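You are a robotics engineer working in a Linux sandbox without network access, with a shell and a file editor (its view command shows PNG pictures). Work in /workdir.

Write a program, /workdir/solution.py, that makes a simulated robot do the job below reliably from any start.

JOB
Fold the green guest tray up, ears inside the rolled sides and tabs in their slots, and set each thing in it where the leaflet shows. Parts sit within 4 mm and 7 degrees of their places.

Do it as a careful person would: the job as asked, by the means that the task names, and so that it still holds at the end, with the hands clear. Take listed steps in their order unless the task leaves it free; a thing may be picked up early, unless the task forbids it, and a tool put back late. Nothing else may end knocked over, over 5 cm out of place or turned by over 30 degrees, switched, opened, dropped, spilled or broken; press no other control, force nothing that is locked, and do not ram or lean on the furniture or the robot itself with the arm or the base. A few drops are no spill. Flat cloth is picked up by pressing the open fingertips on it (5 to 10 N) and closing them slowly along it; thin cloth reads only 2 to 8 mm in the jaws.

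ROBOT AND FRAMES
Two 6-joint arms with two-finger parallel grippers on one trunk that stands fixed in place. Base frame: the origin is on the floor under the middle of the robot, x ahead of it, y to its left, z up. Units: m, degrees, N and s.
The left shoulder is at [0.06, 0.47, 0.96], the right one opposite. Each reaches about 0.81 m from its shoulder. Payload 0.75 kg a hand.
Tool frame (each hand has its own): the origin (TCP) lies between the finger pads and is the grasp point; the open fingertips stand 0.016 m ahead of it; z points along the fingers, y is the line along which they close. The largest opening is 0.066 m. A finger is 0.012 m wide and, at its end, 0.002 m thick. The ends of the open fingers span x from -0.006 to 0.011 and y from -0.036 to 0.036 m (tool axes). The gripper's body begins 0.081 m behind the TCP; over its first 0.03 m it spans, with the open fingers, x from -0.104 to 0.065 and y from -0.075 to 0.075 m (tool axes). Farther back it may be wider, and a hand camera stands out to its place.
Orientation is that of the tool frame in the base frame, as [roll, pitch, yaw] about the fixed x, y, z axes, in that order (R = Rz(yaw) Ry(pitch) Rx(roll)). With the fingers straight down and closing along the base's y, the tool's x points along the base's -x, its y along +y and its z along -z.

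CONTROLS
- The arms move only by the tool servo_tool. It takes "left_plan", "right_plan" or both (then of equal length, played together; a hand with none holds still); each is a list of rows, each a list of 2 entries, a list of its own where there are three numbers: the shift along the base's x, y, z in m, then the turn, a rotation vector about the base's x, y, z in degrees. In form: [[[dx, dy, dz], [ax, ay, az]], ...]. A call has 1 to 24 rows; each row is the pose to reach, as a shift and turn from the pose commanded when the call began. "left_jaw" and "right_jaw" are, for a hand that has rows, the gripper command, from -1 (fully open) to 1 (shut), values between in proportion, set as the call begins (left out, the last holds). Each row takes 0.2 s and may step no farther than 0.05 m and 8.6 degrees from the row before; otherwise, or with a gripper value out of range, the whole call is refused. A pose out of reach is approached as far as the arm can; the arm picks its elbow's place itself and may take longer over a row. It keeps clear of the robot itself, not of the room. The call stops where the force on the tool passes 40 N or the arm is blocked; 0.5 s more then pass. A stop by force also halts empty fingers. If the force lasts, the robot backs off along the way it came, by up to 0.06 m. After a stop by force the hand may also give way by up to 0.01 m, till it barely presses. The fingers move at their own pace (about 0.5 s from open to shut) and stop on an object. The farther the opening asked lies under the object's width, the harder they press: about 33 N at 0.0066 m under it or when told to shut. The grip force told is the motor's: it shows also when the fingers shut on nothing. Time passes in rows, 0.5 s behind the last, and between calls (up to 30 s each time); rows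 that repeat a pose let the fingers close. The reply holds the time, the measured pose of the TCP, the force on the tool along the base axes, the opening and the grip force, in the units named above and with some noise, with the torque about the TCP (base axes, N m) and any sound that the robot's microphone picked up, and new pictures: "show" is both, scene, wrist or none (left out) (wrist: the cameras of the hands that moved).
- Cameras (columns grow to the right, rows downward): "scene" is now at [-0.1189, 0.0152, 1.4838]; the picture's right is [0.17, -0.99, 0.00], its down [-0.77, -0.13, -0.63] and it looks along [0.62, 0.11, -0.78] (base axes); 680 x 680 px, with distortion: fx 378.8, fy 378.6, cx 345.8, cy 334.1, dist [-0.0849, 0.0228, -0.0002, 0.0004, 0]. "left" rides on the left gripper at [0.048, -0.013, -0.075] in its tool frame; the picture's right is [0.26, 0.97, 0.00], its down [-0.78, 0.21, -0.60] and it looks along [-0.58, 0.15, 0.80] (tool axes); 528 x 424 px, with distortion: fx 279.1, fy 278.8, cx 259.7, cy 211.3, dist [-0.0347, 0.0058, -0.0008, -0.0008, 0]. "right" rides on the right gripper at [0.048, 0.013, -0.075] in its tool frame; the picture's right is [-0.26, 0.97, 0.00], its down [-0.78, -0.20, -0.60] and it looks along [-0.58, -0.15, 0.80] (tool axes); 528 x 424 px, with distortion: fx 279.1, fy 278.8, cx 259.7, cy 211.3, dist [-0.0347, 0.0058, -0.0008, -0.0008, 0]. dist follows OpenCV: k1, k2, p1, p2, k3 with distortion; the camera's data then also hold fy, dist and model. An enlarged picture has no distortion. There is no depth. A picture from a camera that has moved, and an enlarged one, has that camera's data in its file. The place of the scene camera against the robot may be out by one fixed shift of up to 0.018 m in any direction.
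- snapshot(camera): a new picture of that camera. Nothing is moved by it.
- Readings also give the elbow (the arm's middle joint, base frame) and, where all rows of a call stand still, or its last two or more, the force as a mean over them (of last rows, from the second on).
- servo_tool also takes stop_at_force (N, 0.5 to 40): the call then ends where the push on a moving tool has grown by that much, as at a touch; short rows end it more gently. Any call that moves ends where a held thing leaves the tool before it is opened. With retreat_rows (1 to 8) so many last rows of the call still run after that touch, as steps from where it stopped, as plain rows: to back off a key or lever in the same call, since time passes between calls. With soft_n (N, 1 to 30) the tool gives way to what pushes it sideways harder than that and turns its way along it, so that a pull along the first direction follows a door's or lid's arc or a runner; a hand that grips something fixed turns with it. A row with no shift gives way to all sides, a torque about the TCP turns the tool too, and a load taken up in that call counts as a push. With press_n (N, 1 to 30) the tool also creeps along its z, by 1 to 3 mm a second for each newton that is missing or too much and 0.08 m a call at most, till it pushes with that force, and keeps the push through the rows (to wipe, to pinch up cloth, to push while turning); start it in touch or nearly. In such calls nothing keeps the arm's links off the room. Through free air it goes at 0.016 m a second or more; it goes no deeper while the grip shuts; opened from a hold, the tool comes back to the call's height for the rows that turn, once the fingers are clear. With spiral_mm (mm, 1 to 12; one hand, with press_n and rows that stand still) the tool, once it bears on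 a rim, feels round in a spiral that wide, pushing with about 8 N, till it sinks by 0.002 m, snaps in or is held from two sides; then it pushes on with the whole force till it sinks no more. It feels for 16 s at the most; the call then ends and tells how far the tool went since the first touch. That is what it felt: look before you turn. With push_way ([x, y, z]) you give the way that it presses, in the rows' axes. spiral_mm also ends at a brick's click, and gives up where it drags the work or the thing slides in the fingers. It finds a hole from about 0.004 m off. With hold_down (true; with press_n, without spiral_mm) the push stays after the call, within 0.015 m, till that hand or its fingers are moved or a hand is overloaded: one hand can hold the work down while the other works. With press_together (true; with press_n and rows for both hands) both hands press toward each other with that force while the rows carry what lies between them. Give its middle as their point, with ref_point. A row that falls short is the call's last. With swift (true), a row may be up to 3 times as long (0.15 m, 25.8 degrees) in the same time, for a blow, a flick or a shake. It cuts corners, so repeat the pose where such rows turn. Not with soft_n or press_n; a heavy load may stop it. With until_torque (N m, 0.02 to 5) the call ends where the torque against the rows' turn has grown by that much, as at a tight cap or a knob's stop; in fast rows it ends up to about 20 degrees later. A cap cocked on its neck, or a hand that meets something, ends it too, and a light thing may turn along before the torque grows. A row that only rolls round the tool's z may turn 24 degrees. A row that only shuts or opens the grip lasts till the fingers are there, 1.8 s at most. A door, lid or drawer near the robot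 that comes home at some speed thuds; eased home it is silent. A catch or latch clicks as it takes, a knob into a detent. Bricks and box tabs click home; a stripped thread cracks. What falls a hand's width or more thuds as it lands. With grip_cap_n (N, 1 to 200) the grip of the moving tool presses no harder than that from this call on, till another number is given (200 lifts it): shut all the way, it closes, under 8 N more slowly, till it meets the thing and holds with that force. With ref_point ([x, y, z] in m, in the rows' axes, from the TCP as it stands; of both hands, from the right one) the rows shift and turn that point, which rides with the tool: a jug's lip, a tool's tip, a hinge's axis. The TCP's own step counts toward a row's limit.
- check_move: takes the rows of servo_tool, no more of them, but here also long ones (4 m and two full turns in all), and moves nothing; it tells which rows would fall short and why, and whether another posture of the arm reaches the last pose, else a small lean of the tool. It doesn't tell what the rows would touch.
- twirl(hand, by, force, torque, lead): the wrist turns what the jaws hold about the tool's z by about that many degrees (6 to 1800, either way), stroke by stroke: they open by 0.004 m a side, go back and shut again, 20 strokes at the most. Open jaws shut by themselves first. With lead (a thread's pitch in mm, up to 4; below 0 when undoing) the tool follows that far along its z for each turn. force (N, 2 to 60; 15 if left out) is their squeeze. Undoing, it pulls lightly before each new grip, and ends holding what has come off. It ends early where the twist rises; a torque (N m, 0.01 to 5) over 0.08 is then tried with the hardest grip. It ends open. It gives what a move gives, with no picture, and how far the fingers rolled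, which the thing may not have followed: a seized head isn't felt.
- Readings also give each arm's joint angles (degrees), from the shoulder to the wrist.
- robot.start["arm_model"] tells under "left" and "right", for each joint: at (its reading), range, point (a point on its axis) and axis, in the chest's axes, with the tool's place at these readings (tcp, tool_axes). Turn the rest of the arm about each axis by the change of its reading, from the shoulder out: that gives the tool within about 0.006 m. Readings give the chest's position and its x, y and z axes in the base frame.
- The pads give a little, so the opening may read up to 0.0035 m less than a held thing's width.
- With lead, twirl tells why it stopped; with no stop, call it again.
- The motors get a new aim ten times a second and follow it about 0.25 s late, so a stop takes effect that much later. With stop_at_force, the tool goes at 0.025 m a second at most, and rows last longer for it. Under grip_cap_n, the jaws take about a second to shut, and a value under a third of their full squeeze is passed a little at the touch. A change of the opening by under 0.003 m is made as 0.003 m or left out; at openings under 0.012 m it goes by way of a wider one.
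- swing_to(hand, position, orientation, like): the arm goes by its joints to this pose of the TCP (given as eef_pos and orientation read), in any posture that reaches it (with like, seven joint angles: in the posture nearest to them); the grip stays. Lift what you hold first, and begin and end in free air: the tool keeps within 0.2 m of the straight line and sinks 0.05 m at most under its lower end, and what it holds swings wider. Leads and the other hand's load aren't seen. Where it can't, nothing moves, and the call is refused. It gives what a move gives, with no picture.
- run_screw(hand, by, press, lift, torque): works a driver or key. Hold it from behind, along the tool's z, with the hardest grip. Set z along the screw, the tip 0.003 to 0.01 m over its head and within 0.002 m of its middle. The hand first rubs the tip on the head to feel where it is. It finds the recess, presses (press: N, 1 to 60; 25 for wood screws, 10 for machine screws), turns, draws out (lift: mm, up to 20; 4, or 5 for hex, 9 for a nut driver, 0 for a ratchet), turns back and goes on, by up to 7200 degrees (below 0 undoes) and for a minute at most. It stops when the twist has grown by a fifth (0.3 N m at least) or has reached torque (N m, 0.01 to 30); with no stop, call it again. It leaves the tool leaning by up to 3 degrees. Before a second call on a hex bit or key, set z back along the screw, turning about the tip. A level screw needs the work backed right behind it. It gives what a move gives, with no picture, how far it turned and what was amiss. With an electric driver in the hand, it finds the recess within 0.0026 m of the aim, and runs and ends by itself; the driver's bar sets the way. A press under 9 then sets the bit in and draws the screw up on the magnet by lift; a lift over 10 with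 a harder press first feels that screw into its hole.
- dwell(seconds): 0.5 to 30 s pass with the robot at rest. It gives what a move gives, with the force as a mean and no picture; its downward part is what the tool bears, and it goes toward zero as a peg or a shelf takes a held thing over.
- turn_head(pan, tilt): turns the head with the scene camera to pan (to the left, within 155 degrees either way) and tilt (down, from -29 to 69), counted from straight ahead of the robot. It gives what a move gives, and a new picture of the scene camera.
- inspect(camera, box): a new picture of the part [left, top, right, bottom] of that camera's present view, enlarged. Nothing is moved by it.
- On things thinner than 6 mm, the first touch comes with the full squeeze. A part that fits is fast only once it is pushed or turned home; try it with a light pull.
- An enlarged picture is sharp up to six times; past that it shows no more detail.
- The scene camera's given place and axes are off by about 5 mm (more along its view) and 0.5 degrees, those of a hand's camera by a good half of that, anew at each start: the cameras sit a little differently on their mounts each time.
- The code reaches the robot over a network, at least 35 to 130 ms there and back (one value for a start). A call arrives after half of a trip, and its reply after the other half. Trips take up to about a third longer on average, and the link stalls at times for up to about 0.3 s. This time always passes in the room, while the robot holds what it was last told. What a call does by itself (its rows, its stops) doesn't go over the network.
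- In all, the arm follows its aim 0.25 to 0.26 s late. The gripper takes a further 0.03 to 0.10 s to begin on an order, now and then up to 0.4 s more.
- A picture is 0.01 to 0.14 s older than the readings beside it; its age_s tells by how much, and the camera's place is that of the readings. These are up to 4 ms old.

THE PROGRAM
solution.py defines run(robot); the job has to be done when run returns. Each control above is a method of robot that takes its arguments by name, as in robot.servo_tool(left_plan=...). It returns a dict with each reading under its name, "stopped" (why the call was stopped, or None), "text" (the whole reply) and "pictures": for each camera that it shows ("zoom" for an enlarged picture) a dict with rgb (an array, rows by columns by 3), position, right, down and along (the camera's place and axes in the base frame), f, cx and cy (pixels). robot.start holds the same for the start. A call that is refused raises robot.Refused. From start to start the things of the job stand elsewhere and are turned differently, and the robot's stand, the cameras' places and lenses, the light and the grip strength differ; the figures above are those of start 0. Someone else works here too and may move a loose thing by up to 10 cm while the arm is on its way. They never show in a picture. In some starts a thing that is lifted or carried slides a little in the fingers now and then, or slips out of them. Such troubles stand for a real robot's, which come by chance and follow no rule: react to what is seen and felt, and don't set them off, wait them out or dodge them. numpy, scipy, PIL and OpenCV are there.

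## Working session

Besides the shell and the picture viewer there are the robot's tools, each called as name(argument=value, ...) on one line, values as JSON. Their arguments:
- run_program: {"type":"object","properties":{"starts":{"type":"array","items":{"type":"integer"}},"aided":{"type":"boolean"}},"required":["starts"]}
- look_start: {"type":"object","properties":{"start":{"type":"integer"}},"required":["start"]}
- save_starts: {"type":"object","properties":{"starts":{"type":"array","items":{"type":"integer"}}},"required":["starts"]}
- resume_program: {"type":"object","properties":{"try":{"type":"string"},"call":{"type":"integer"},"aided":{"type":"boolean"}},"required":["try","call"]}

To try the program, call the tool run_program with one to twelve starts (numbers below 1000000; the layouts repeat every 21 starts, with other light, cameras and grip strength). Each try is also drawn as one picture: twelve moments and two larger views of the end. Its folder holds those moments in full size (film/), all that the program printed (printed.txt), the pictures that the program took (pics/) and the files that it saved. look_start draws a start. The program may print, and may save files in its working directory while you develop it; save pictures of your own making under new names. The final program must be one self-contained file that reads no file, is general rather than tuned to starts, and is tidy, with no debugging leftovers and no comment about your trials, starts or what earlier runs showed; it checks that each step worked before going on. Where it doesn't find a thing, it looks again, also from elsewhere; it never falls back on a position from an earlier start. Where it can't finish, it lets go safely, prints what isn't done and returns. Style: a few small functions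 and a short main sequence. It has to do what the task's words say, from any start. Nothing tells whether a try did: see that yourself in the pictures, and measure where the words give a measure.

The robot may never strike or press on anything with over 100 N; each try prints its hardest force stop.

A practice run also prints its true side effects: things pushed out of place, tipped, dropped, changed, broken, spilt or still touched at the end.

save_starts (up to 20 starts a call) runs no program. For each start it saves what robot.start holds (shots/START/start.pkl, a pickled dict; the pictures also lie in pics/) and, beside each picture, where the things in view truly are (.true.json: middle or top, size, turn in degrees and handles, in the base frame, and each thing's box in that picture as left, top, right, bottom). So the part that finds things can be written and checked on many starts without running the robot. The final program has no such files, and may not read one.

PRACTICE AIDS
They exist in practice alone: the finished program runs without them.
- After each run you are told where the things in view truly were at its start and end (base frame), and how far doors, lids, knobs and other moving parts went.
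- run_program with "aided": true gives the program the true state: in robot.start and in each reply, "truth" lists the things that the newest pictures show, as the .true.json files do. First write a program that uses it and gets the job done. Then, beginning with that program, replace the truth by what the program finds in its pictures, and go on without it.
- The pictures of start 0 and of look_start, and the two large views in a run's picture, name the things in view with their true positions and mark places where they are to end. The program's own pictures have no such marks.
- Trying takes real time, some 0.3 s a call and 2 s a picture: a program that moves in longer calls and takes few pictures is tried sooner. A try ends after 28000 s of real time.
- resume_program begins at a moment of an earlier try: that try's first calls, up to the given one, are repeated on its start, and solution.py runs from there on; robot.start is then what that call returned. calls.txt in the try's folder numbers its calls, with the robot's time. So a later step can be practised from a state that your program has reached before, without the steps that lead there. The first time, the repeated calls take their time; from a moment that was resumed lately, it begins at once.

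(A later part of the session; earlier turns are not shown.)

```bash
cd /workdir && cat src/50_things.py src/55_room.py src/60_plan.py src/65_bench.py
```

```text
# ---------------------------------------------------------------- the things for the tray

COMPASS = np.array([[cos(angle), sin(angle)] for angle in range(0, 360, 9)])
CAP_WIDTH, TIN_LABEL, GOLD = 20.0, 37.0, (30, 58, 0.33)


@dataclass(eq=False)
class Thing:
    """A thing to put in: its size, its look and the place that the leaflet gives it in the tray."""
    name: str
    size: tuple                 # length, width, height
    hues: tuple                 # lowest and highest hue and least saturation; None for the tin
    place: tuple
    pose: np.ndarray = None     # middle of its foot, x along its length

    @property
    def round(self):
        return self.size[0] == self.size[1]

    @property
    def bottle(self):
        return self.size[2] > WALL

    def turned_like(self, pose, other):
        """Of the poses that look the same as one, that which is turned most like another."""
        off = 0 if self.round else wrap(yaw_of(pose) - yaw_of(other), 180)
        return frame(pose[:3, 3], turn(Z, yaw_of(other) + off))

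    def foot(self):
        """Points round its foot, in its own frame."""
        reach = np.abs(COMPASS).max(1, keepdims=True) if not self.round else 1
        return np.c_[COMPASS / reach * self.size[:2] / 2, np.zeros(len(COMPASS))]

    def parts(self):
        """Points that span each convex part of what is looked for, in the thing's frame."""
        def drum(width, *heights):
            return np.vstack([np.c_[width / 2 * COMPASS, [height] * len(COMPASS)] for height in heights])

        length, width, height = self.size
        if self.bottle:
            return [np.vstack([drum(width, 1, 50), drum(CAP_WIDTH, 56)]), drum(CAP_WIDTH, 56, height)]
        if self.round:
            return [drum(TIN_LABEL, height)]
        return [np.array(list(product((-length / 2, length / 2), (-width / 2, width / 2), (0, height))))]


def leaflet_things():
    return [Thing("lip balm tin", (43, 43, 20), None, (26, -55)),
            Thing("hand lotion", (31, 31, 72), (15, 40, 0.45), (28, 0)),
            Thing("mouthwash", (31, 31, 72), (185, 220, 0.25), (28, 55)),
            Thing("cotton pad box", (50, 42, 24), (-45, 6, 0.09), (-26, -42)),
            Thing("guest soap", (54, 38, 22), (39, 72, 0.3), (-26, 42))]


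def coloured(view, lowest, highest, saturation):
    """Mask of a range of hues, with the light's own colour taken out."""
    smooth = cv2.GaussianBlur(view.rgb, (0, 0), 0.8)
    neutral = smooth[np.ptp(smooth, axis=2) < 0.25 * smooth.max(2) + 1]
    white = np.median(neutral[neutral.sum(1) >= np.percentile(neutral.sum(1), 60)], 0)
    hue, colourful, value = cv2.split(cv2.cvtColor(smooth / white, cv2.COLOR_RGB2HSV))
    return opened(((hue - lowest) % 360 < highest - lowest) & (colourful > saturation) & (value > 0.15), 2)


def silhouette(view, thing, pose):
    parts = [apply(pose, part) for part in thing.parts()]
    return view.paint([part[cv2.convexHull(np.float32(view.project(part)), returnPoints=False).ravel()] for part in parts])


def align(view, thing, signs, pose, reach):
    """Shift a pose till the outline parts the thing's colour (+1) from the rest (-1); and how well it does."""
    middle = apply(pose, thing.parts()[0].mean(0))
    per_mm = view.focal[0] / ((middle - view.eye) @ view.pose[:3, 2])
    half, far = int(55 * per_mm), int(reach * per_mm) + 1
    column, row = np.round(view.project(middle)).astype(int)

    def cut(image, half):
        shift = np.float32([[1, 0, half - column], [0, 1, half - row]])
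        return cv2.warpAffine(image.astype(np.float32), shift, (2 * half + 1,) * 2, flags=cv2.INTER_NEAREST)

    shape = cut(silhouette(view, thing, pose), half)
    rim_weights = cv2.GaussianBlur(shape, (0, 0), 1.2 * per_mm) - cv2.GaussianBlur(shape, (0, 0), 2 * per_mm)
    plain = rim_weights * (cut(signs, half) != 0)
    scores = cv2.matchTemplate(cut(signs, half + far), plain, cv2.TM_CCORR)
    scores /= max(np.abs(plain).sum(), 0.6 * np.abs(rim_weights).sum(), 1)
    peaks = ndimage.label(scores >= scores.max() - 0.05)[0]
    peak = peaks == peaks.flat[scores.argmax()]
    shift = np.average(pixels_of(peak), 0, scores[peak] - scores.max() + 0.051) - far
    return scores.max(), frame(view.on_level(view.project(middle) + shift, middle[2]) - middle) @ pose


def spot(view, thing, blind, middle, spread):
    """How plainly a thing shows within a spread round a point, and its pose there or None."""
    per_mm = view.focal[0] / ((middle - view.eye) @ view.pose[:3, 2])
    if thing.hues:
        own = coloured(view, *thing.hues)
    else:
        light = cv2.GaussianBlur(view.rgb.min(2), (0, 0), 0.7)
        own = opened(light > cv2.GaussianBlur(light, (0, 0), 2.5 * per_mm) * 1.02, 2)
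    whole = own | coloured(view, *GOLD) if thing.bottle else own
    signs, found = (2 * whole - 1) * ~blind, [(0.4, None)]
    for blob in blobs(own & ~blind, (250 if thing.hues else 100) * per_mm**2):
        x, y, _ = view.on_level(pixels_of(blob).mean(0), thing.parts()[0][:, 2].mean())
        if any(abs([x, y] - middle[:2]) > spread) or np.ptp(pixels_of(blob), axis=0).max() > 130 * per_mm:
            continue
        best = 0, flat_pose(x, y, 0)
        for reach, turns in ((22, range(0, 180, 8)), (8, range(-6, 7, 2)), (2, np.arange(-2, 2.1, 0.5))):
            poses = [best[1] @ flat_pose(0, 0, yaw) for yaw in ([0] if thing.round else turns)]
            best = max((align(view, thing, signs, pose, reach) for pose in poses), key=lambda result: result[0])
        found.append(best)
    return max(found, key=lambda result: result[0])


# ---------------------------------------------------------------- the surroundings

def on_grid(view, image, xs, ys, height):
    """An image as it lies on a level plane, with a row for each x."""
    return view.sample(image.astype(np.float32), view.project(np.dstack(np.meshgrid(xs, ys, height, indexing="ij"))))


def table_edge(view, middle):
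    """The x at which the table's bright top ends in front."""
    xs, ys = middle[0] - np.arange(30, 280, 0.5), middle[1] + np.arange(-200, 200, 4)
    light = on_grid(view, view.rgb.mean(2), xs, ys, 0)
    bare = on_grid(view, grown(green(view), 3), xs, ys, 0) == 0
    fall = np.percentile((1 - light[8:] / (light[:-8] + 1)) * bare[8:] * bare[:-8], 60, axis=1)
    if fall.max() < 0.12:
        raise Setback("the table's edge does not show")
    first = np.argmax(fall > 0.12)
    peak = slice(max(first - 4, 0), first + 14)
    return np.average(xs[4:-4][peak], weights=np.maximum(fall[peak] - 0.08, 0)) + 1


def board_edge(view, middle, edge):
    """The y at which the wooden board of the next workplace begins."""
    ys = middle[1] + np.arange(150, 600, 1.0)
    wood = on_grid(view, coloured(view, 25, 48, 0.22), edge + np.arange(20, 240, 2.0), ys, 0).mean(0) > 0.7
    return ys[np.argmax(wood)] if wood.any() else ys[-1]


def leaflet_pose(view, tray):
    """Middle of the leaflet's foot, from its first and its last drawing, which are dark green."""
    drawings = coloured(view, 95, 180, 0.25) & ~grown(view.paint(tray.polygons()), 3)
    middles = sorted(((pixels.min(0) + pixels.max(0)) / 2 for pixels in map(pixels_of, blobs(drawings, 1200))), key=sum)
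    if len(middles) < 2:
        raise Setback("the leaflet does not show")
    first, last = view.on_level(middles[0], 218), view.on_level(middles[-1], 43)
    way = first - last
    return flat_pose(*last[:2], np.degrees(np.arctan2(way[1], way[0])) - 83.1) @ frame([-14, 121, 0])


# ---------------------------------------------------------------- room for the hands

@dataclass
class Box:
    """Something to keep clear of: a box in a frame of its own, widened all round by a radius."""
    low: tuple
    high: tuple
    pose: np.ndarray = field(default_factory=frame)
    radius: float = 0.0

    def distance(self, points):
        local = apply(inverse(self.pose), points)
        x, y, z = np.maximum(self.low - local, local - self.high).T
        aside = np.hypot(np.maximum(x, 0), np.maximum(y, 0)) + np.minimum(np.maximum(x, y), 0) - self.radius
        return (np.hypot(np.maximum(aside, 0), np.maximum(z, 0)) + np.minimum(np.maximum(aside, z), 0)).min()


def hull(near, far, depths, spacing):
    """Points on a solid that has a rectangle (x, y, x, y) at each of two depths."""
    near, far = np.r_[near, depths[0]], np.r_[far, depths[1]]
    size = np.r_[np.maximum(near[2:4] - near[:2], far[2:4] - far[:2]), abs(depths[1] - depths[0])]
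    grid = np.array(list(product(*(np.linspace(0, 1, int(length / spacing) + 2) for length in size))))
    grid = grid[(grid % 1 == 0).any(1)]
    sections = near + grid[:, 2:] * (far - near)
    return np.c_[sections[:, :2] + grid[:, :2] * (sections[:, 2:4] - sections[:, :2]), sections[:, 4]]


FINGER = np.vstack([hull((-3, 0, 8, 2), (-28, 6, 28, 26), (0, -66), 7),
                    hull((-22, 7, 22, 27), (-22, 7, 22, 27), (-66, -86), 12)])
BODY = np.vstack([hull(section, section, depths, spacing) for section, depths, spacing in (
    ((-22, -76, 26, 76), (-86, -114), 10), ((26, -25, 65, 25), (-82, -106), 10), ((-122, -24, -66, 24), (-108, -156), 14),
    ((-66, -20, -20, 20), (-128, -148), 14), ((-44, -30, 26, 30), (-114, -246), 20))])
JOINT_LOW, JOINT_HIGH = np.array([-150, -20, 0, -160, 14, -162]), np.array([150, 79, 170, 160, 122, 162])
ENOUGH, SNUG, TOO_TIGHT = 8.0, 2.0, -8.0


def hand_points(step):
    finger = FINGER + step.jaws / 2 * Y
    return apply(step.pose, np.vstack([BODY, finger, finger * [1, -1, 1]]))


class OtherHand:
    """The hand that stands still, as something to keep clear of."""

    def __init__(self, step):
        self.points = cKDTree(hand_points(step))

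    def distance(self, points):
        return min(self.points.query(points, distance_upper_bound=30)[0].min(), 30) - 7


def margin(side, steps, obstacles, touchable):
    """The least room, in mm or degrees, to the arm's limits and the obstacles; fingers may meet the touchable."""
    least = ENOUGH
    for step in steps:
        joints = solve(side, step.pose)
        least = min(least, 602 - np.linalg.norm(shoulder_to_wrist(side, step.pose)),
                    *(joints - JOINT_LOW), *(JOINT_HIGH - joints))
    if least < 0:
        return least
    points = np.array([hand_points(step) for step in steps])
    whole, body = points.reshape(-1, 3), points[:, :len(BODY)].reshape(-1, 3)
    return min([least] + [box.distance(whole) for box in obstacles] + [box.distance(body) for box in touchable])


def roomiest(options, room, enough=ENOUGH):
    """The first option that leaves enough room, or else the one that leaves the most; and that room."""
    best = None, -np.inf
    for option in options:
        best = max(best, (option, room(option)), key=lambda result: result[1])
        if best[1] >= enough:
            break
    return best


# ---------------------------------------------------------------- the workplace

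@dataclass
class Move:
    room: float
    side: int
    steps: list


@dataclass
class Bench:
    """What is known of the workplace."""
    rig: Rig
    tray: Tray
    things: list
    edge: float                 # x of the table's front edge
    board: float                # y at which the next workplace begins
    leaflet: np.ndarray
    right_end: float            # y down to which the table is known to reach
    place: np.ndarray = None    # where the tray is folded

    def fixtures(self):
        leaning = frame(axes=turn(Y, 21))
        return [Box((-400, -700, -200), (175, 700, 90)), Box((0, -210, 0), (150, 210, 320), self.leaflet @ leaning),
                Box((0, 55, 0), (5, 600, 340), frame([self.edge + 270, self.board, 0]) @ leaning),
                Box((self.edge + 8, self.board, -50), (self.edge + 400, self.board + 700, 10)),
                Box((self.edge + 90, self.board + 6, 0), (self.edge + 300, self.board + 700, 47)),
                Box((self.edge + 40, self.board + 18, 0), (self.edge + 400, self.board + 700, 35)),
                Box((self.edge + 395, -900, -50), (self.edge + 600, 900, 900))]

    def obstacles(self, but=None):
        return self.fixtures() + [box for thing in self.things if thing is not but for box in boxes_of(thing, thing.pose)]

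    def table(self):
        return Box((self.edge, -900, -50), (900, 900, 0))

    def panels(self, padding):
        return [Box(panel.corners.min(0) - padding * Z, panel.corners.max(0) + padding * Z, self.tray.pose @ self.tray.placed(name))
                for name, panel in PANELS.items()]

    def sides(self):
        """Both sides, that on which the tray lies first."""
        return (LEFT, RIGHT) if self.tray.pose[1, 3] > 0 else (RIGHT, LEFT)

    def hand(self, side):
        return self.rig.hands[side == RIGHT]

    def choose(self, side, options, beside=()):
        """The move for one hand that has room. Moves are lists of steps in the tray's frame."""
        obstacles = self.obstacles() + [OtherHand(step.moved(self.tray.pose)) for step in beside]
        touchable = self.panels(1) + [self.table()]
        steps, room = roomiest(options, lambda steps: margin(side, moved(steps, self.tray.pose), obstacles, touchable), SNUG)
        return Move(room, side, steps)

    def choose_pair(self, holds, works, sides):
        """A hold for one hand and a move beside it for the other, which is on one of the sides."""
        def pairs():
            for side in sides:
                for steps in holds(-side):
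                    hold = self.choose(-side, [steps])
                    yield hold, self.choose(side, works(side), steps[-1:]) if hold.room > TOO_TIGHT else hold

        return roomiest(pairs(), lambda pair: min(move.room for move in pair), SNUG)[0]

    def make(self, move):
        """Go to the start of a move, check on the tray from there and make the move."""
        if move.room <= TOO_TIGHT:
            raise Setback("there is no room for the hand")
        self.rig.travel(self.hand(move.side), move.steps[0].moved(self.tray.pose))
        self.check_tray(self.hand(move.side))
        self.go(move.side, move.steps)

    def make_pair(self, holds, works, sides):
        hold, work = self.choose_pair(holds, works, sides)
        self.make(hold)
        self.make(work)
        self.go(hold.side, let_go(hold.steps[-1]))

    def go(self, side, steps):
        self.rig.follow(self.hand(side), moved(steps, self.tray.pose))


def boxes_of(thing, pose):
    length, width, height = thing.size
    if thing.bottle:
        return [Box((0, 0, 0), (0, 0, 56), pose, width / 2), Box((0, 0, 0), (0, 0, height), pose, CAP_WIDTH / 2)]
    if thing.round:
        return [Box((0, 0, 0), (0, 0, height), pose, width / 2)]
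    return [Box((-length / 2, -width / 2, 0), (length / 2, width / 2, height), pose)]
```

```bash
cd /workdir && cat src/70_fold.py src/75_steps.py src/80_carry.py src/85_order.py
```

```text
# ---------------------------------------------------------------- folding moves
# A move is worked out at a site: x points outward from a crease, y along it, z up.

def wall_site(face, side):
    return mirror(face, side) @ frame([HALF_WIDTH, 0, CARD / 2])


def end_site(side):
    return mirror(1, side) @ flat_pose(0, HALF_LENGTH, 90, CARD / 2)


def arc(angle, radius, along=0.0):
    return np.array([radius * cos(angle), along, radius * sin(angle)])


def tilted(tilt, lean):
    """Axes of a hand that closes across a crease, its body tilted outward and leaning along it."""
    return turn(Y, tilt) @ turn(X, -lean) @ np.array([Y, X, -Z]).T


def touching(point, axes, jaws, spot=(3, 0, 0), **how):
    """Step that brings a spot of the hand to a point."""
    return Step(frame(point - axes @ spot, axes), jaws, **how)


def backed(step, distance, **how):
    return replace(step, pose=step.pose @ frame(-distance * Z), **how)


def raised(step, height, **how):
    return replace(step, pose=frame(height * Z) @ step.pose, **how)


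def moved(steps, pose):
    return [step.moved(pose) for step in steps]


def hold_down(side, x, y, lean, force, tilt=0, jaws=0):
    """Press the fingertips on the card."""
    down = touching([x, y, CARD], tilted(tilt, lean), jaws, (8, 0, 0))
    steps = [raised(down, 90), raised(down, 7, exact=True),
             replace(down, force=-3 * Z, pace=3), replace(down, force=-force * Z)]
    return moved(steps, mirror(1, side))


def let_go(step):
    """Take the hand off what it presses on or pinches."""
    eased = replace(step, force=ZERO, holding=False, exact=False)
    if step.holding:
        return [eased, replace(eased, jaws=30), backed(eased, 70, jaws=30)]
    return [eased, raised(eased, 90)]


def pinch(angle, along, lean):
    """Take a long wall between the fingers."""
    there = touching(arc(angle, 22, along), tilted(90 - angle, lean), 30)
    shut = replace(there, jaws=0, holding=True)
    return [backed(there, 70), backed(there, 25, exact=True), replace(there, exact=True), shut, shut]


def sweep_wall(start, along, tilt, lean, stiffness):
    """Lift a long wall by its edge with the outer finger and bend it far over, so that it stays up."""
    axes = tilted(tilt, lean)
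    depth = min(12, WIDEST * sin(tilt) - 3.5)

    def at(angle, point, **how):
        return touching(point, axes, WIDEST, (3, WIDEST / 2, np.interp(angle, [50, 75], [-depth, 0])), **how)

    edge, off = arc(start, WALL, along), (6 + depth * sin(tilt)) * X
    steps = [at(0, edge + off + 75 * Z), at(0, edge + off + 20 * Z, exact=True), at(0, edge + off, exact=True)]
    for angle in (4, 10, 20, 30, 40, 50, 60, 75, 90, 105, 120, 130, 140, 150, 158, 165, 165, 165):
        radius, early = np.interp(angle, [45, 75], [WALL, 32]), np.interp(angle, [30, 60], [1, 0])
        spring = stiffness * min(angle, 0.43 * angle + 7) / radius
        if angle > start + 3:
            steps.append(at(angle, arc(angle, radius, along), force=arc(angle + 90 + 30 * early, spring + early), pace=5))
    steps += [at(90, arc(angle, 32, along), pace=10) for angle in (150, 135, 120, 100, 80, 60, 50)]
    return steps + [at(90, np.array([35, along, 75]))]


def comb_ear(wall, lean):
    """Comb an ear inward with the outer finger and bend it on against the wall with the inner one."""
    def at(inward, beyond, jaws, radius=18, **how):
        return touching(arc(wall, radius, EAR_CREASE + beyond) + arc(wall + 90, inward), tilted(6, lean), jaws, **how)

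    return [at(-48, 30, 46, 90), at(-48, 30, 46, exact=True),
            at(-15, 30, 46, pace=6), at(1, 19, 46, pace=6), at(8, 0, 46, pace=6),
            at(15, -10, 36, pace=4), at(15, -24, 36, pace=4), at(11, -24, 24), at(5, -24, 12), at(5, -20, 12, 80, pace=10)]


def keep_upright(wall, along, lean):
    """Hold the tray by a long wall and keep that wall upright."""
    steps = pinch(wall, along, lean)
    for angle in np.linspace(wall, 93, 6):
        steps.append(touching(arc(angle, 22, along), tilted(90 - angle, lean), 0, force=-4 * Z, holding=True))
    return steps


def hold_end():
    """Hold the tray by an end wall that is finished."""
    steps = moved(pinch(90, 0, 0), frame(-2 * X))
    return steps + [replace(steps[-1], force=-6 * Z)]


def hook_flap(start, tilt):
    """Hook the outer finger under an end flap and stand the end wall up."""
    def at(point, **how):
        return touching(point, tilted(tilt, 0), WIDEST, (3, WIDEST / 2, 0), **how)

    edge = arc(start, END_FLAP)
    steps = [at(edge + [6, 0, 60]), at(edge + [3, 0, -14], exact=True), at(np.array([45, 0, 28]), pace=5)]
    steps += [at(arc(angle, 33), pace=5) for angle in (60, 70, 80, 90, 90, 90)] + [at(arc(45, 36), pace=8)]
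    return steps + [backed(steps[-1], 90, pace=20)]


def press_ears(side, lean):
    """Press the ears of one end down, which draws both long walls upright."""
    def at(height, jaws, force=0.0, **how):
        return touching([0, 104, height], tilted(0, lean), jaws, force=-force * Z, **how)

    steps = [at(100, 44), at(46, 44, exact=True), at(38, 44, 1, pace=2)]
    steps += [at(height, jaws, 8 * (44 - jaws) / 22, pace=2) for jaws, height in ((36, 34), (28, 30), (22, 27))]
    return moved(steps, mirror(1, side))


def roll_flap(start, tilt):
    """Stand an end flap up with the inner finger, roll it over and down, and pinch it home."""
    def inner(point, tilt, **how):
        return touching(point, tilted(tilt, 0), 42, (3, -21, 0), **how)

    def astride(outward, height, jaws):
        return touching([outward, 0, height], tilted(0, 0), jaws, pace=3)

    steps = [inner(arc(start - 14, 120) + 20 * Z, tilt), inner(arc(start - 14, 120), tilt),
             inner(arc(start - 12, 76), tilt, exact=True)]
    steps += [inner(arc(angle, 76), tilt, pace=6) for angle in np.linspace(start - 5, 85, 5)]
    steps += [inner([-2, 0, 44] + arc(90 + angle, 27), tilt * max(0, 1 - angle / 80), pace=6) for angle in range(15, 121, 15)]
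    steps += [astride(*row) for row in ((-5, 22, 36), (-6, 6, 32), (-5, 6, 22), (-3, 6, 12), (-2.5, 6, 0), (-2.5, 6, 0), (-2.5, 6, 24))]
    return steps + [raised(steps[-1], 90, pace=15)]


# ---------------------------------------------------------------- folding steps

LEANS = (25, 18, 32, 10, 39)
OVERHANG = 11.0


def slide(bench, goal):
    """Drag the flat blank toward a place under the fingertips."""
    def stroke(side, lean):
        press = hold_down(side, 0, 20, lean, 5, jaws=WIDEST)
        drag = replace(press[-1].moved(frame(way)), force=2.3 * unit(way) - 5 * Z, pace=7)
        return press + [replace(press[-1], force=drag.force), drag, drag] + let_go(drag)

    way, side = apply(inverse(bench.tray.pose), goal[:3, 3]), bench.sides()[0]
    bench.make(bench.choose(side, (stroke(side, lean) for lean in (15, 25, 5, 35))))


def shift(bench, goal):
    """Take the tray by a long wall that stands, and move it to a pose, or by a quarter turn toward it."""
    def moving(side, face, along, lean):
        grip = moved(pinch(bench.tray.angles["wall", face], along, lean), wall_site(face, side))
        path = [grip[-1].moved(flat_pose(*way[:2, 3] * part, yaw * part, 2.5)) for part in np.linspace(0, 1, 8)]
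        down = raised(path[-1], -2.5, exact=True)
        return grip + [replace(step, pace=8) for step in path] + [down] + let_go(down)

    way = inverse(bench.tray.pose) @ goal
    yaw = np.clip(yaw_of(way), -95, 95)
    faces = [face for face in (FRONT, BACK) if bench.tray.angles["wall", face] > STANDING]
    moves = (bench.choose(side, (moving(side, *option) for option in product(faces, (0, 40), (10, 0, 20, 30, -10))))
             for side in bench.sides())
    bench.make(roomiest(moves, lambda move: move.room, SNUG)[0])


def fold_front_wall(bench):
    bench.make_pair(lambda side: (hold_down(side, 25, y, lean, 10) for y, lean in product((55, 75), (35, 28, 42))),
                    lambda side: (moved(sweep_wall(0, along, tilt, lean, 2.0), wall_site(FRONT, side))
                                  for tilt, along, lean in product((20, 14, 9), (0, 15), LEANS)), bench.sides())


def crease_back_wall(bench):
    """Tip the tray up against its back wall, which then stands off the table enough for a fingertip."""
    def tipping(side, along, lean):
        grip = moved(pinch(bench.tray.angles["wall", FRONT], along, lean), wall_site(FRONT, side))
        crease, tip, axes = np.array([HALF_WIDTH, 0, CARD / 2]), grip[-1].pose[:3, 3], grip[-1].pose[:3, :3]
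        return grip + [replace(grip[-1], pose=frame(apply(swing(crease, Y, angle), tip), turn(Y, max(angle - 8, 0)) @ axes))
                       for angle in np.r_[2:56:2, 55, 55, 51:14:-3]]

    hold, tip = bench.choose_pair(
        lambda side: (hold_down(side, 76, along, lean, 7, tilt) for tilt, along, lean in product((20, 15), (50, 70), LEANS)),
        lambda side: (tipping(side, *option) for option in product((40, 55), LEANS)), bench.sides())
    bench.make(hold)
    bench.make(tip)
    bench.go(hold.side, let_go(hold.steps[-1]))
    bench.go(tip.side, tip.steps[10:3:-1] + let_go(tip.steps[4]))


def fold_back_wall(bench):
    start = bench.tray.angles["wall", BACK]
    bench.make_pair(lambda side: (hold_down(side, -12, y, lean, 10) for y, lean in product((45, 65), (25, 32, 39))),
                    lambda side: (moved(sweep_wall(start, along, tilt, lean, 1.2), wall_site(BACK, side))
                                  for tilt, along, lean in product((18, 10), (40, 55), LEANS)), bench.sides())


def fold_ear(bench, face, side):
    wall = bench.tray.angles["wall", face]
    bench.make_pair(lambda side: (hold_down(side, 0, 50, lean, 9) for lean in (25, 32, 18)),
                    lambda side: (moved(comb_ear(wall, lean), wall_site(face, side)) for lean in (12, 20, 4, 28)), [side])


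def crease_end(bench, side):
    """Tip the tray up against an end flap, which then stands off the table."""
    def tipping(top, face, along, lean):
        grip = moved(keep_upright(bench.tray.angles["wall", face], along, lean), wall_site(face, side))
        crease = np.array([0, HALF_LENGTH * side, CARD / 2])
        motions = [frame(-75 * side * (1 - cos(angle)) * Y) @ swing(crease, X, -side * angle)
                   for angle in np.r_[2:top + 1:2, top, top, top:0:-3, 0]]
        return grip + [replace(grip[-1].moved(motion), force=-Z) for motion in motions] + let_go(grip[-1])

    bench.make(bench.choose(side, (tipping(*way) for way in product((60, 52), (FRONT, BACK), (0, 20, 45), (0, 8, -10, 16)))))


def raise_end(bench, side):
    angles = bench.tray.angles
    bench.make_pair(lambda side: (moved(keep_upright(angles["wall", face], 55, lean), wall_site(face, side))
                                  for face, lean in product((FRONT, BACK), (22, 14, 30, 6))),
                    lambda side: (moved(hook_flap(angles["outer", side], tilt), end_site(side)) for tilt in (22, 15, 8, 30)), [side])


def roll_end(bench, side):
    def holds(side):
        return [moved(hold_end(), end_site(side))] if bench.tray.locked(side) else [press_ears(side, lean) for lean in (6, 14, 22, 30)]

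    start = bench.tray.angles["outer", side]
    bench.make_pair(holds, lambda side: (moved(roll_flap(start, tilt), end_site(side)) for tilt in (18, 10)), [side])


# ---------------------------------------------------------------- carrying things

def grips(thing):
    """Ways to hold a thing, in its own frame. The grips of one list leave it sitting alike in the hand."""
    height = 43 if thing.bottle else 9
    groups = [(thing.size[0], range(0, 360, 15))] if thing.round else [(thing.size[0], (90, 270)), (thing.size[1], (0, 180))]
    for lean, (width, azimuths) in product((0, 10, -10, 20, -20, 30, -30, 42), groups):
        yield [touching([0, 0, height], pointing(lean, azimuth, azimuth), width) for azimuth in azimuths]


def taking(grip, play):
    """Steps that bring the hand down round a thing, with so much play between the fingers, and lift it."""
    around, shut = replace(grip, jaws=min(grip.jaws + play, WIDEST)), replace(grip, jaws=grip.jaws - 6, holding=True)
    return [raised(around, 90), raised(around, 32, exact=True), replace(around, pace=8, exact=True),
            shut, shut, raised(shut, 20, pace=8), raised(shut, 90)]


def setting(grip):
    """Steps that set a held thing down and leave it."""
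    shut, loose = replace(grip, jaws=grip.jaws - 6, holding=True), replace(grip, jaws=grip.jaws + 8)
    return [raised(shut, 90), raised(shut, 48, exact=True), raised(shut, 6, pace=8, exact=True),
            replace(shut, pace=2, force=-0.5 * Z), loose, loose, raised(loose, 35, pace=7), raised(loose, 90)]


@dataclass
class Carry:
    """A hand with its steps to take a thing and to set it down at a goal, and the room that they leave."""
    room: float
    hand: Hand = None
    takes: list = None
    sets: list = None
    goal: np.ndarray = None


def plan_carry(bench, thing, start, goal):
    obstacles, table = bench.obstacles(thing) + bench.panels(1), [bench.table()]

    def plans():
        yield Carry(-999)
        for alike, hand in product(grips(thing), bench.rig.hands):
            def room(steps):
                return margin(hand.side, steps[:3] + steps[-4:], obstacles, table)

            takes, to_take = roomiest((taking(grip.moved(start), play) for play in (24, 14, 10) for grip in alike), room)
            if to_take >= 0:
                sets, to_set = roomiest((setting(grip.moved(goal)) for grip in alike), room)
                yield Carry(min(to_take, to_set + 4), hand, takes, sets, goal)

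    return roomiest(plans(), lambda plan: plan.room)[0]


def carry(bench, thing, plan):
    rig, hand = bench.rig, plan.hand
    rig.travel(hand, plan.takes[0])
    rig.follow(hand, moved(plan.takes, bench.check_thing(hand, thing)))
    if abs(hand.opening - plan.takes[-1].jaws - 5) > 4:
        raise Setback(f"the {thing.name} is not in the hand")
    rig.travel(hand, plan.sets[0])
    rig.follow(hand, moved(plan.sets, bench.check_tray(hand)))
    thing.pose = plan.goal
# ---------------------------------------------------------------- making room

def gap_to_blank(pose, points):
    return min(Box((-x, -y, -99), (x, y, 99), pose).distance(points) for x, y in ((98.2, 155.2), (56.4, 196)))


def route(bench, place):
    """The poses that the tray has yet to go through: flat, it first has to hang its front wall over the table's edge."""
    yaw = yaw_of(bench.tray.pose)
    overhanging = flat_pose(bench.edge - OVERHANG + (HALF_WIDTH + WALL) * cos(yaw), place[1, 3], yaw)
    return [bench.tray.pose] + [overhanging] * int(bench.tray.angles["wall", FRONT] < STANDING) + [place]


def hindrance(bench, thing, pose, place):
    """How far a thing at a pose reaches into the room needed to bring the tray to a place and fold it there."""
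    foot, poses = apply(pose, thing.foot()), route(bench, place)
    lacking = [3 - gap_to_blank(blend(start, end, part), foot) for start, end in zip(poses, poses[1:]) for part in np.linspace(0, 1, 7)]
    lacking.append((58 if thing.bottle else 14) - gap_to_blank(place, foot))
    lacking.append(-Box((0, -170, -99), (170, 170, 99), place).distance(foot) * thing.bottle)
    return max(0, *lacking)


def folding_place(bench):
    """Where both hands reach the tray and little is in the way."""
    def cost(place):
        depths = {thing: hindrance(bench, thing, thing.pose, place) for thing in bench.things}
        return abs(place[1, 3]) / 4 + sum(30 + depth * (not thing.bottle) for thing, depth in depths.items() if depth)

    x = np.clip(385, bench.edge + 66, bench.edge + 112)
    return min((flat_pose(x, y, 0) for y in range(-60, 61, 5) if y + 238 <= bench.board), key=cost)


def free_spots(bench, thing, near):
    """Poses on the table, those near a point first, at which a thing would stand clear of everything."""
    grid = product(np.arange(40, 350, 10) + bench.edge, np.arange(bench.right_end, bench.board, 10))
    obstacles = bench.obstacles(thing) + bench.panels(1)
    for x, y in sorted(grid, key=lambda spot: np.linalg.norm(spot - near[:2])):
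        pose = flat_pose(x, y, yaw_of(thing.pose))
        if min(box.distance(apply(pose, thing.foot()) + 10 * Z) for box in obstacles) > 14:
            yield pose


def put_aside(bench, thing, near, suits):
    """Carry a thing to a free spot that suits."""
    spots = islice(filter(suits, free_spots(bench, thing, near)), 40)
    plan, room = roomiest((plan_carry(bench, thing, thing.pose, spot) for spot in spots), lambda plan: plan.room, 3)
    if room < 0:
        raise Setback(f"there is no spot for the {thing.name}")
    carry(bench, thing, plan)


def in_place(pose, place, distance, angle):
    return (apart(pose, place) < [distance, angle]).all()


# ---------------------------------------------------------------- the job

def next_fold(tray):
    """The step of the folding that is due, with its arguments; None when the tray is finished."""
    angles = tray.angles
    if angles["wall", FRONT] < STANDING:
        return fold_front_wall,
    if angles["wall", BACK] < STANDING:
        return (crease_back_wall if angles["wall", BACK] < 9 else fold_back_wall),
    sides = [side for side in (LEFT, RIGHT) if not tray.locked(side)]
    for side, face in product(sides, (FRONT, BACK)):
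        if angles["ear", face, side] < 70:
            return fold_ear, face, side
    for side in sides:
        if angles["outer", side] < 30:
            return (crease_end if angles["outer", side] < 13 else raise_end), side
    return (roll_end, sides[0]) if sides else None


def fold_further(bench):
    """Do one more thing toward a folded tray; False if it is finished."""
    step = next_fold(bench.tray)
    if not step:
        return False
    flat, goal = step[0] is fold_front_wall, route(bench, bench.place)[1]
    x, y, _ = np.abs(goal - bench.tray.pose)[:3, 3]
    hindering = [thing for thing in bench.things if hindrance(bench, thing, thing.pose, bench.place) > 4]
    if hindering:
        thing = max(hindering, key=lambda thing: thing.pose[0, 3])
        put_aside(bench, thing, thing.pose[:3, 3], lambda spot: not hindrance(bench, thing, spot, bench.place))
    elif flat and (x > 3 or y > 12):
        slide(bench, goal)
    elif not flat and not in_place(bench.tray.pose, goal, 12, 5):
        shift(bench, goal)
    else:
        step[0](bench, *step[1:])
    return True


def fill_further(bench):
    """Bring the next thing to its place in the tray; False if all are there."""
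    for thing in bench.things:
        goal = bench.tray.pose @ flat_pose(*thing.place, 90, CARD)
        if in_place(thing.turned_like(thing.pose, goal), goal, 2.5, 4):
            continue
        plan = plan_carry(bench, thing, thing.pose, goal)
        if plan.room >= 0:
            carry(bench, thing, plan)
        else:
            near = (thing.pose[:3, 3] + goal[:3, 3]) / 2
            put_aside(bench, thing, near, lambda spot: plan_carry(bench, thing, spot, goal).room > 3)
        return True
    return False


def survey(rig):
    """Calibrate on the flat blank and take stock of the workplace."""
    for hand in rig.hands:
        rig.park(hand)
    tray = Tray(np.eye(4))
    roughly_place(rig.turn_head(0, 52), tray)
    scene = rig.zoom(tray.pose[:3, 3], 480)
    if not calibrate(rig, tray, scene, {hand: photograph_blank(rig, tray, hand) for hand in rig.hands}):
        raise Setback("the pictures of the blank do not agree")
    middle = tray.pose[:3, 3]
    wide = rig.zoom(middle + 30 * X, 860)
    edge = table_edge(wide, middle)
    bench = Bench(rig, tray, leaflet_things(), edge, board_edge(wide, middle, edge), leaflet_pose(wide, tray), middle[1] - 300)
    bench.look()
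    bench.right_end = min(thing.pose[1, 3] for thing in bench.things) - 8
    bench.place = folding_place(bench)
    return bench
```

```bash
cd /workdir && cat h/harness.py h/aided.py h/r.py h/x1.py dv.py; cat off.py
```

```text
import pickle, time, os, traceback
np.set_printoptions(precision=1, suppress=True, linewidth=170)
def mm(p): return np.array(p)*1000-TABLE_HEIGHT*Z
class Spy:
    """counts calls, keeps the newest truth and sounds"""
    def __init__(s,robot): s.r=robot; s.start=robot.start; s.n=0; s.T={}; s.fresh={}; s.note(robot.start); s.Refused=robot.Refused; s.clock=0
    def note(s,r):
        s.clock=r.get('clock',0) or getattr(s,'clock',0)
        if r.get('truth'):
            s.fresh={t['name'].replace('green guest ',''):t for t in r['truth']}; s.T.update(s.fresh)
    def __getattr__(s,name):
        def f(**k):
            r=getattr(s.r,name)(**k); s.n+=1; s.note(r)
            if r.get('stopped'): say('STOP',r['stopped'][:60])
            for l in r.get('text','').split('\n'):
                if 'sound' in l or 'heard' in l: say('SOUND',l[:80])
            return r
        return f
D=type('D',(),{})(); D.E=None; D.flip=None; D.data=[]; D.tag='start'; D.spy=None
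def say(*a): print('%d|%.0f'%(D.spy.n,D.spy.clock),*a)
def true_name(key):
    f=-1 if D.flip else 1
    fa=lambda v:'front' if v*f<0 else 'back'; si=lambda v:'left' if v*f>0 else 'right'
    if key[0]=='wall': return 'tray %s wall'%fa(key[1])
    if key[0]=='ear': return 'tray %s %s ear'%(si(key[2]),fa(key[1]))
    return 'tray %s %s'%(si(key[1]),{'outer':'outer wall','top':'wall top','inner':'inner wall'}[key[0]])
def true_tray(like):
    t=D.spy.T['tray']; c=mm(t['centre']); yaw=yaw_of(like)+wrap(t['yaw']+90-yaw_of(like),180); P=flat_pose(c[0],c[1],yaw)
    if D.E is None: D.E=like@inverse(P)
    D.flip=abs(wrap(t['yaw']+90-yaw))>90
    return Tray(D.E@P,{k:0. if k=='base' else D.spy.T[true_name(k)]['now'] for k in PANELS})
def true_thing(th):
    t=D.spy.T[th.name]; c=mm(t['centre']); return D.E@flat_pose(c[0],c[1],t['yaw'],c[2]-th.size[2]/2)
def pxy(P): return '(%.1f %.1f %.1f)'%(P[0,3],P[1,3],yaw_of(P))
def angs(t): return ' '.join('%.0f'%v for k,v in t.angles.items() if k!='base')
def record(kind,view,bench,extra=None):
    if not D.spy.T: return
    t=true_tray(bench.tray.pose)
    D.data.append(dict(kind=kind,tag=D.tag,rgb=view.rgb.astype(np.uint8),focal=view.focal,centre=view.centre,pose=view.pose.copy(),stated=view.stated,
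        tray=(t.pose,t.angles),belief=(bench.tray.pose.copy(),dict(bench.tray.angles)),flip=D.flip,things={th.name:true_thing(th) for th in bench.things if th.name in D.spy.T},
        tilts={th.name:D.spy.T[th.name].get('tilt') for th in bench.things if th.name in D.spy.T},
        room=(bench.edge,bench.board,bench.leaflet,bench.right_end),extra=extra,n=D.spy.n))
def dump(): pickle.dump(D.data,open('data.pkl','wb'))
def checkpoint(bench):
    rig=bench.rig
    st=dict(hands=[h.__dict__ for h in rig.hands],scene_error=rig.scene_error,scene_picture=rig.scene_picture,tray=(bench.tray.pose,bench.tray.angles),things=[t.pose for t in bench.things],
        rest={k:v for k,v in bench.__dict__.items() if k not in('rig','tray','things')},E=D.E,n=D.spy.n,T=D.spy.T)
    pickle.dump(st,open('ck%d.pkl'%D.spy.n,'wb'))
def restore(spy,path):
    st=pickle.load(open(path,'rb')); rig=Rig.__new__(Rig); rig.robot=spy; rig.hands=[Hand.__new__(Hand) for _ in 'lr']
    for h,d in zip(rig.hands,st['hands']): h.__dict__.update(d)
    rig.scene_error,rig.scene_picture=st['scene_error'],st['scene_picture']; things=leaflet_things()
    for t,p in zip(things,st['things']): t.pose=p
    b=Bench.__new__(Bench); b.__dict__.update(st['rest']); b.rig,b.tray,b.things=rig,Tray(*st['tray']),things; D.E=st['E']; spy.n=st['n']; spy.T={**st['T'],**spy.T}
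    return b
def traced(f):
    def g(bench,*a):
        D.tag=f.__name__+''.join(' '+(x.name if isinstance(x,Thing) else str(x)) for x in a if isinstance(x,(int,list,Thing))); checkpoint(bench); say('>',D.tag); return f(bench,*a)
    return g
for _n in 'slide shift fold_front_wall crease_back_wall fold_back_wall fold_ear crease_end raise_end roll_end carry'.split(): globals()[_n]=traced(globals()[_n])
_make=Bench.make
def make(self,move):
    if move.room<2: say('  room %.0f'%move.room,move.side)
    return _make(self,move)
Bench.make=make
_settle=Rig.settle; D.settles=[]
def settle(self,hand,step):
    e0=apart(hand.pose,step.pose); n=D.spy.n; _settle(self,hand,step); D.settles.append((*e0,*apart(hand.pose,step.pose),D.spy.n-n,hand.joints[4],hand.joints[2],D.spy.n))
Rig.settle=settle
def dump(): pickle.dump(D.data,open('data.pkl','wb')); pickle.dump(D.settles,open('settles.pkl','wb'))
def look(self):
    for hand in self.rig.hands: self.rig.park(hand)
    views=[self.rig.zoom(self.tray.pose[:3,3],480)]
    if D.tag.startswith(('start','slide','carry')): views+=[self.rig.zoom(np.array([self.edge+170,y,0]),430) for y in (self.board-170,self.right_end+170)]
    for k,v in enumerate(views): record('scene' if k==0 else 'tile',v,self)
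    t=true_tray(self.tray.pose); self.tray.pose,self.tray.angles=t.pose,t.angles
    for th in self.things: th.pose=true_thing(th)
    say('tray',pxy(t.pose),angs(t))
def check_tray(self,hand):
    record('hover',self.rig.hand_view(hand),self,hand.name); t=true_tray(self.tray.pose); c=t.pose@inverse(self.tray.pose)
    if apart(t.pose,self.tray.pose)[0]>8: raise Setback('tray moved')
    self.tray.pose=t.pose; return c
def check_thing(self,hand,thing):
    record('thing',self.rig.hand_view(hand),self,(hand.name,thing.name,thing.pose)); p=thing.turned_like(true_thing(thing),thing.pose)
    if apart(p,thing.pose)[0]>8: raise Setback('thing moved')
    return p@inverse(thing.pose)
Bench.look,Bench.check_tray,Bench.check_thing=look,check_tray,check_thing
def release(rig):
    for hand in rig.hands:
        step=Step(hand.pose,min(hand.opening+16,WIDEST))
        if hand.pose[2,3]<100: rig.follow(hand,[step,step,raised(step,90)])
def run(robot):
    D.spy=spy=Spy(robot); setbacks=0; count={}
    try:
        bench=restore(spy,RESUME) if RESUME else survey(Rig(spy)); say('edge %.0f board %.0f place'%(bench.edge,bench.board),pxy(bench.place),'E',pxy(D.E),'flip',D.flip)
        for advance in (fold_further,fill_further):
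            for _ in range(40):
                try:
                    if not advance(bench): break
                except Setback as e:
                    say('SETBACK',e); setbacks+=1; release(bench.rig)
                bench.look()
                if advance is fill_further or D.tag.startswith('carry'):
                    for th in bench.things:
                        if th.name in D.tag: say('  ',th.name,pxy(inverse(bench.tray.pose@flat_pose(*th.place,0))@th.pose),'z %.1f'%th.pose[2,3],spy.T[th.name]['tilt'])
                count[D.tag]=count.get(D.tag,0)+1
                if setbacks>2 or count[D.tag]>(6 if D.tag in ("slide","shift") else 2) or D.tag.startswith(UNTIL): return
    except Exception: traceback.print_exc(); print(traceback.format_exc()[-900:])
    finally: dump()
RESUME=None
UNTIL='zzz'
RESUME='/workdir/runs/047_start2/ck231.pkl'
UNTIL='raise_end'
np.set_printoptions(precision=2)
def settle(self,hand,step):
    for k in range(5):
        d,a=apart(hand.pose,step.pose); say(hand.name[0],k,difference(step.pose,hand.pose)[0].round(1),'q',hand.joints-hand.aim,'dr',hand.drive.round().astype(int),*(['at',hand.joints.round().astype(int),step.pose[:3,3].round()] if k==0 else []))
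        if d<0.6 and a<0.4 or k==4: return
        hand.learn(); self.play(hand,[(hand.aim,hand.force)]*2,step)
Rig.settle=settle
def peek(b):
    b.rig.hand_view(b.rig.hands[0]); b.rig.zoom(b.tray.pose[:3,3],480); t=true_tray(b.tray.pose); b.tray.pose,b.tray.angles=t.pose,t.angles
def run(robot):
    D.spy=spy=Spy(robot); b=restore(spy,'/workdir/runs/045_start2/ck68.pkl'); b.check_tray=lambda h:None
    for side,y,f,ff,d in ((1,172,3,0.4,(30,0)),(1,172,3,0.4,(-30,0)),(1,172,6,0.4,(-30,0)),(1,172,2,0.4,(30,0)),(-1,172,3,0.25,(-30,0)),(-1,172,3,0.4,(0,20)),(-1,172,3,0.4,(5,0)),(1,127,3,0.4,(-30,0)),(1,95,3,0.4,(30,0))):
        hand=b.hand(side); P0=b.tray.pose.copy(); d=np.r_[d,0.]
        press=hold_down(side,0,y,10,f); drag=replace(press[-1].moved(frame(d)),force=ff*f*unit(d)-f*Z,pace=6)
        b.make(hand,[press]); h0=hand.pose; b.go(hand,[drag,drag]); h1=hand.pose; b.go(hand,let_go(drag)); b.rig.park(hand); peek(b)
        q=np.array([0,y*side,0]); say(side,y,f,d,'hand',apply(inverse(P0),h1[:3,3])-apply(inverse(P0),h0[:3,3]),'point',apply(inverse(P0)@b.tray.pose,q)-q,'other end',apply(inverse(P0)@b.tray.pose,-q)+q,'turn %.1f'%yaw_of(inverse(P0)@b.tray.pose))
exec(open('/workdir/off.py').read())
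def load(run):
    return [d for f in sorted(glob.glob(f'/workdir/runs/{run}*/data.pkl')) for d in [dict(x,run=f.split('/')[-2]) for x in pickle.load(open(f,'rb'))]]
def view_of(d):
    v=View.__new__(View); v.rgb=d['rgb'].astype(np.float32); v.focal,v.centre,v.pose,v.stated=d['focal'],d['centre'],d['pose'].copy(),d['stated']; return v
def wire(v,tray,im=None,col=(255,0,255)):
    im=np.clip(v.rgb,0,255).astype(np.uint8).copy() if im is None else im
    for p in tray.polygons(): cv2.polylines(im,[np.round(v.project(p)*16).astype(np.int32)],True,col,1,cv2.LINE_AA,4)
    return im
def label(im,t): cv2.putText(im,t,(4,16),0,0.55,(255,255,0),2); return im
def bench_at(path):
    st=pickle.load(open(path,'rb')); rig=NoRig(); things=leaflet_things()
    for h,d in zip(rig.hands,st['hands']): h.__dict__.update(d)
    for t,p in zip(things,st['things']): t.pose=p
    b=Bench.__new__(Bench); b.__dict__.update(st['rest']); b.rig,b.tray,b.things=rig,Tray(*st['tray']),things; return b
def why(side,steps,obs,touch):
    w=[]
    for i,step in enumerate(steps):
        j=solve(side,step.pose); w.append((602-np.linalg.norm(shoulder_to_wrist(side,step.pose)),'reach',i))
        w+=[(v,'lo%d'%k,i) for k,v in enumerate(j-JOINT_LOW)]+[(v,'hi%d'%k,i) for k,v in enumerate(JOINT_HIGH-j)]
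        P=hand_points(step); w+=[(b.distance(P),'hand' if isinstance(b,OtherHand) else 'box%d'%k,i) for k,b in enumerate(obs)]+[(b.distance(P[:len(BODY)]),'pan%d'%k,i) for k,b in enumerate(touch)]
    return '%d:%s@%d'%min(w)
def explain(b,f,*a):
    def approach(hand,options):
        options=list(options); o=b.rig.other(hand); obs=b.obstacles()+([OtherHand(o.st)] if getattr(o,'st',None) else []); touch=b.panels(PADDING)+[b.table()]
        print(' '.join('%d/'%k+why(hand.side,moved(st,b.tray.pose),obs,touch) for k,st in enumerate(options)))
        st,room=roomiest(options,lambda st:margin(hand.side,moved(st,b.tray.pose),obs,touch),2); hand.st=st[-1].moved(b.tray.pose); return st
    b.approach=approach; f(b,*a)
import glob,pickle,sys,time
exec(''.join(open(f).read() for f in sorted(glob.glob('/workdir/src/*.py'))))
np.set_printoptions(precision=2, suppress=True, linewidth=170)
def sets():
    for f in sorted(glob.glob('/workdir/runs/04[34]*/out.pkl'),key=lambda f:int(f.split('start')[1].split('/')[0])):
        yield int(f.split('start')[1].split('/')[0]),pickle.load(open(f,'rb'))
def truths(*rs):
    T={}
    for r in rs:
        for t in r.get('truth') or []: T[t['name'].replace('green guest ','')]=t
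    return T
def mm(p): return np.array(p)*1000-TABLE_HEIGHT*Z
def mont(ims,c,name='m',k=1):
    ims=[cv2.resize(np.clip(i,0,255).astype(np.uint8),None,fx=k,fy=k,interpolation=cv2.INTER_AREA) for i in ims]
    h,w=max(i.shape[0] for i in ims),max(i.shape[1] for i in ims); o=np.zeros((h*((len(ims)+c-1)//c),w*c,3),np.uint8)
    for n,i in enumerate(ims): o[n//c*h:n//c*h+i.shape[0],n%c*w:n%c*w+i.shape[1]]=i
    cv2.imwrite(f'/workdir/pics/{name}.png',o[:,:,::-1])
def dots(im,P,col,r=0):
    for u,v in np.round(P).astype(int):
        if 0<=u<im.shape[1] and 0<=v<im.shape[0]: im[max(v-r,0):v+r+1,max(u-r,0):u+r+1]=col
class FakeRobot:
    def __init__(s,d): s.start=d['start']
def calib(d,idx=(0,1,2,3,5,6,7,8)):
    rig=Rig(FakeRobot(d)); tray=Tray(np.eye(4))
    roughly_place(View(d['scene']['pictures']['scene']),tray); rough=tray.pose.copy()
    scene=View(d['zooms'][0]['pictures']['zoom']); shots={}
    for k,h in enumerate(rig.hands):
        shots[h]=[(View(r['pictures'][n]),q) for n,q,r in [d['hand'][10*k+i] for i in idx]]
        for v,q in shots[h]: v.pose=h.camera(q,v.stated)
    shares=calibrate(rig,tray,scene,shots)
    return rig,tray,scene,shots,shares,rough
cal=pickle.load(open('/workdir/cal.pkl','rb'))
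def true_error(s,T):
    c=mm(T['tray']['centre']); return flat_pose(c[0],c[1],wrap(T['tray']['yaw']+90,180))@inverse(cal[s][2])
def crop(v,P,size=80,n=150,im=None):
    u=v.project(P); w=v.focal[0]*size/((P-v.eye)@v.pose[:3,2])
    return cv2.resize(cv2.getRectSubPix(v.rgb if im is None else im,(int(w),int(w)),tuple(map(float,u))),(n,n),interpolation=cv2.INTER_CUBIC)
def solid(t,shrink=1.5):
    l,w,h=np.array(t['size'])*1000; c=mm(t['centre']); P=flat_pose(c[0],c[1],t['yaw'])
    if l==w:
        h=50 if h>50 else h; a=np.arange(0,360,15); return apply(P,np.vstack([np.c_[cos(a)*(l/2-shrink),sin(a)*(l/2-shrink),z+0*a] for z in (shrink,h-shrink)]))
    return apply(P,np.array(list(product((-l/2+shrink,l/2-shrink),(-w/2+shrink,w/2-shrink),(shrink,h-shrink)))))
def hullmask(v,P):
    m=np.zeros(v.rgb.shape[:2],np.uint8); cv2.fillConvexPoly(m,cv2.convexHull(v.project(P).astype(np.float32)).astype(int),1); return m>0
import json
def layout(s):
    T={}
    for f in glob.glob(f'/workdir/shots/{s}/pics/*.true.json'):
        for t in json.load(open(f))['things']: T[t['name'].replace('green guest ','')]=t
    for f in glob.glob(f'/workdir/runs/04[2-4]*_start{s}/out.pkl'):
        d=pickle.load(open(f,'rb'))
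        if 'zooms' in d: T={**truths(d['start'],d['scene'],*d['zooms'],*[h[2] for h in d['hand']]),**T}
    return T
class NoRig(Rig):
    def __init__(s): super().__init__(FakeRobot({'start':pickle.load(open('/workdir/shots/0/start.pkl','rb'))}))
    def travel(s,*a): pass
    def follow(s,*a): pass
def true_bench(s,LAY=pickle.load(open('/workdir/layouts.pkl','rb'))):
    T=LAY[s]; things=leaflet_things(); c=mm(T['tray']['centre'])
    for th in things: p=mm(T[th.name]['centre']); th.pose=flat_pose(p[0],p[1],T[th.name]['yaw'])
    if 'small trim ring' in T: edge,board=mm(T['small trim ring']['centre'])[:2]-[72,44]
    else: edge={2:350,3:300,5:300,8:250,16:300}[s]; board=np.ceil((max(t.pose[1,3] for t in things)+10)/50)*50+25
    l=T.get('guest tray leaflet'); L=flat_pose(*mm(l['centre'])[:2],l['yaw']+90)@frame([-57,0,0]) if l else flat_pose(edge+275,c[1]+10,0)
    b=Bench(NoRig(),Tray(flat_pose(c[0],c[1],wrap(T["tray"]["yaw"]+90,180))),things,edge,board,L,min(t.pose[1,3] for t in things)-8); b.check_tray=lambda h:None
    return b
def why(side,steps,boxes):
    w=[]
    for i,step in enumerate(steps):
        j=solve(side,step.pose); w.append((602-np.linalg.norm(shoulder_to_wrist(side,step.pose)),'reach',i))
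        w+=[(v,'lo%d'%k,i) for k,v in enumerate(j-JOINT_LOW)]+[(v,'hi%d'%k,i) for k,v in enumerate(JOINT_HIGH-j)]
        P=hand_points(step); w+=[(b.distance(P),'box%d'%k,i) for k,b in enumerate(boxes)]
    m=min(w); return '%d:%s@%d'%m
```

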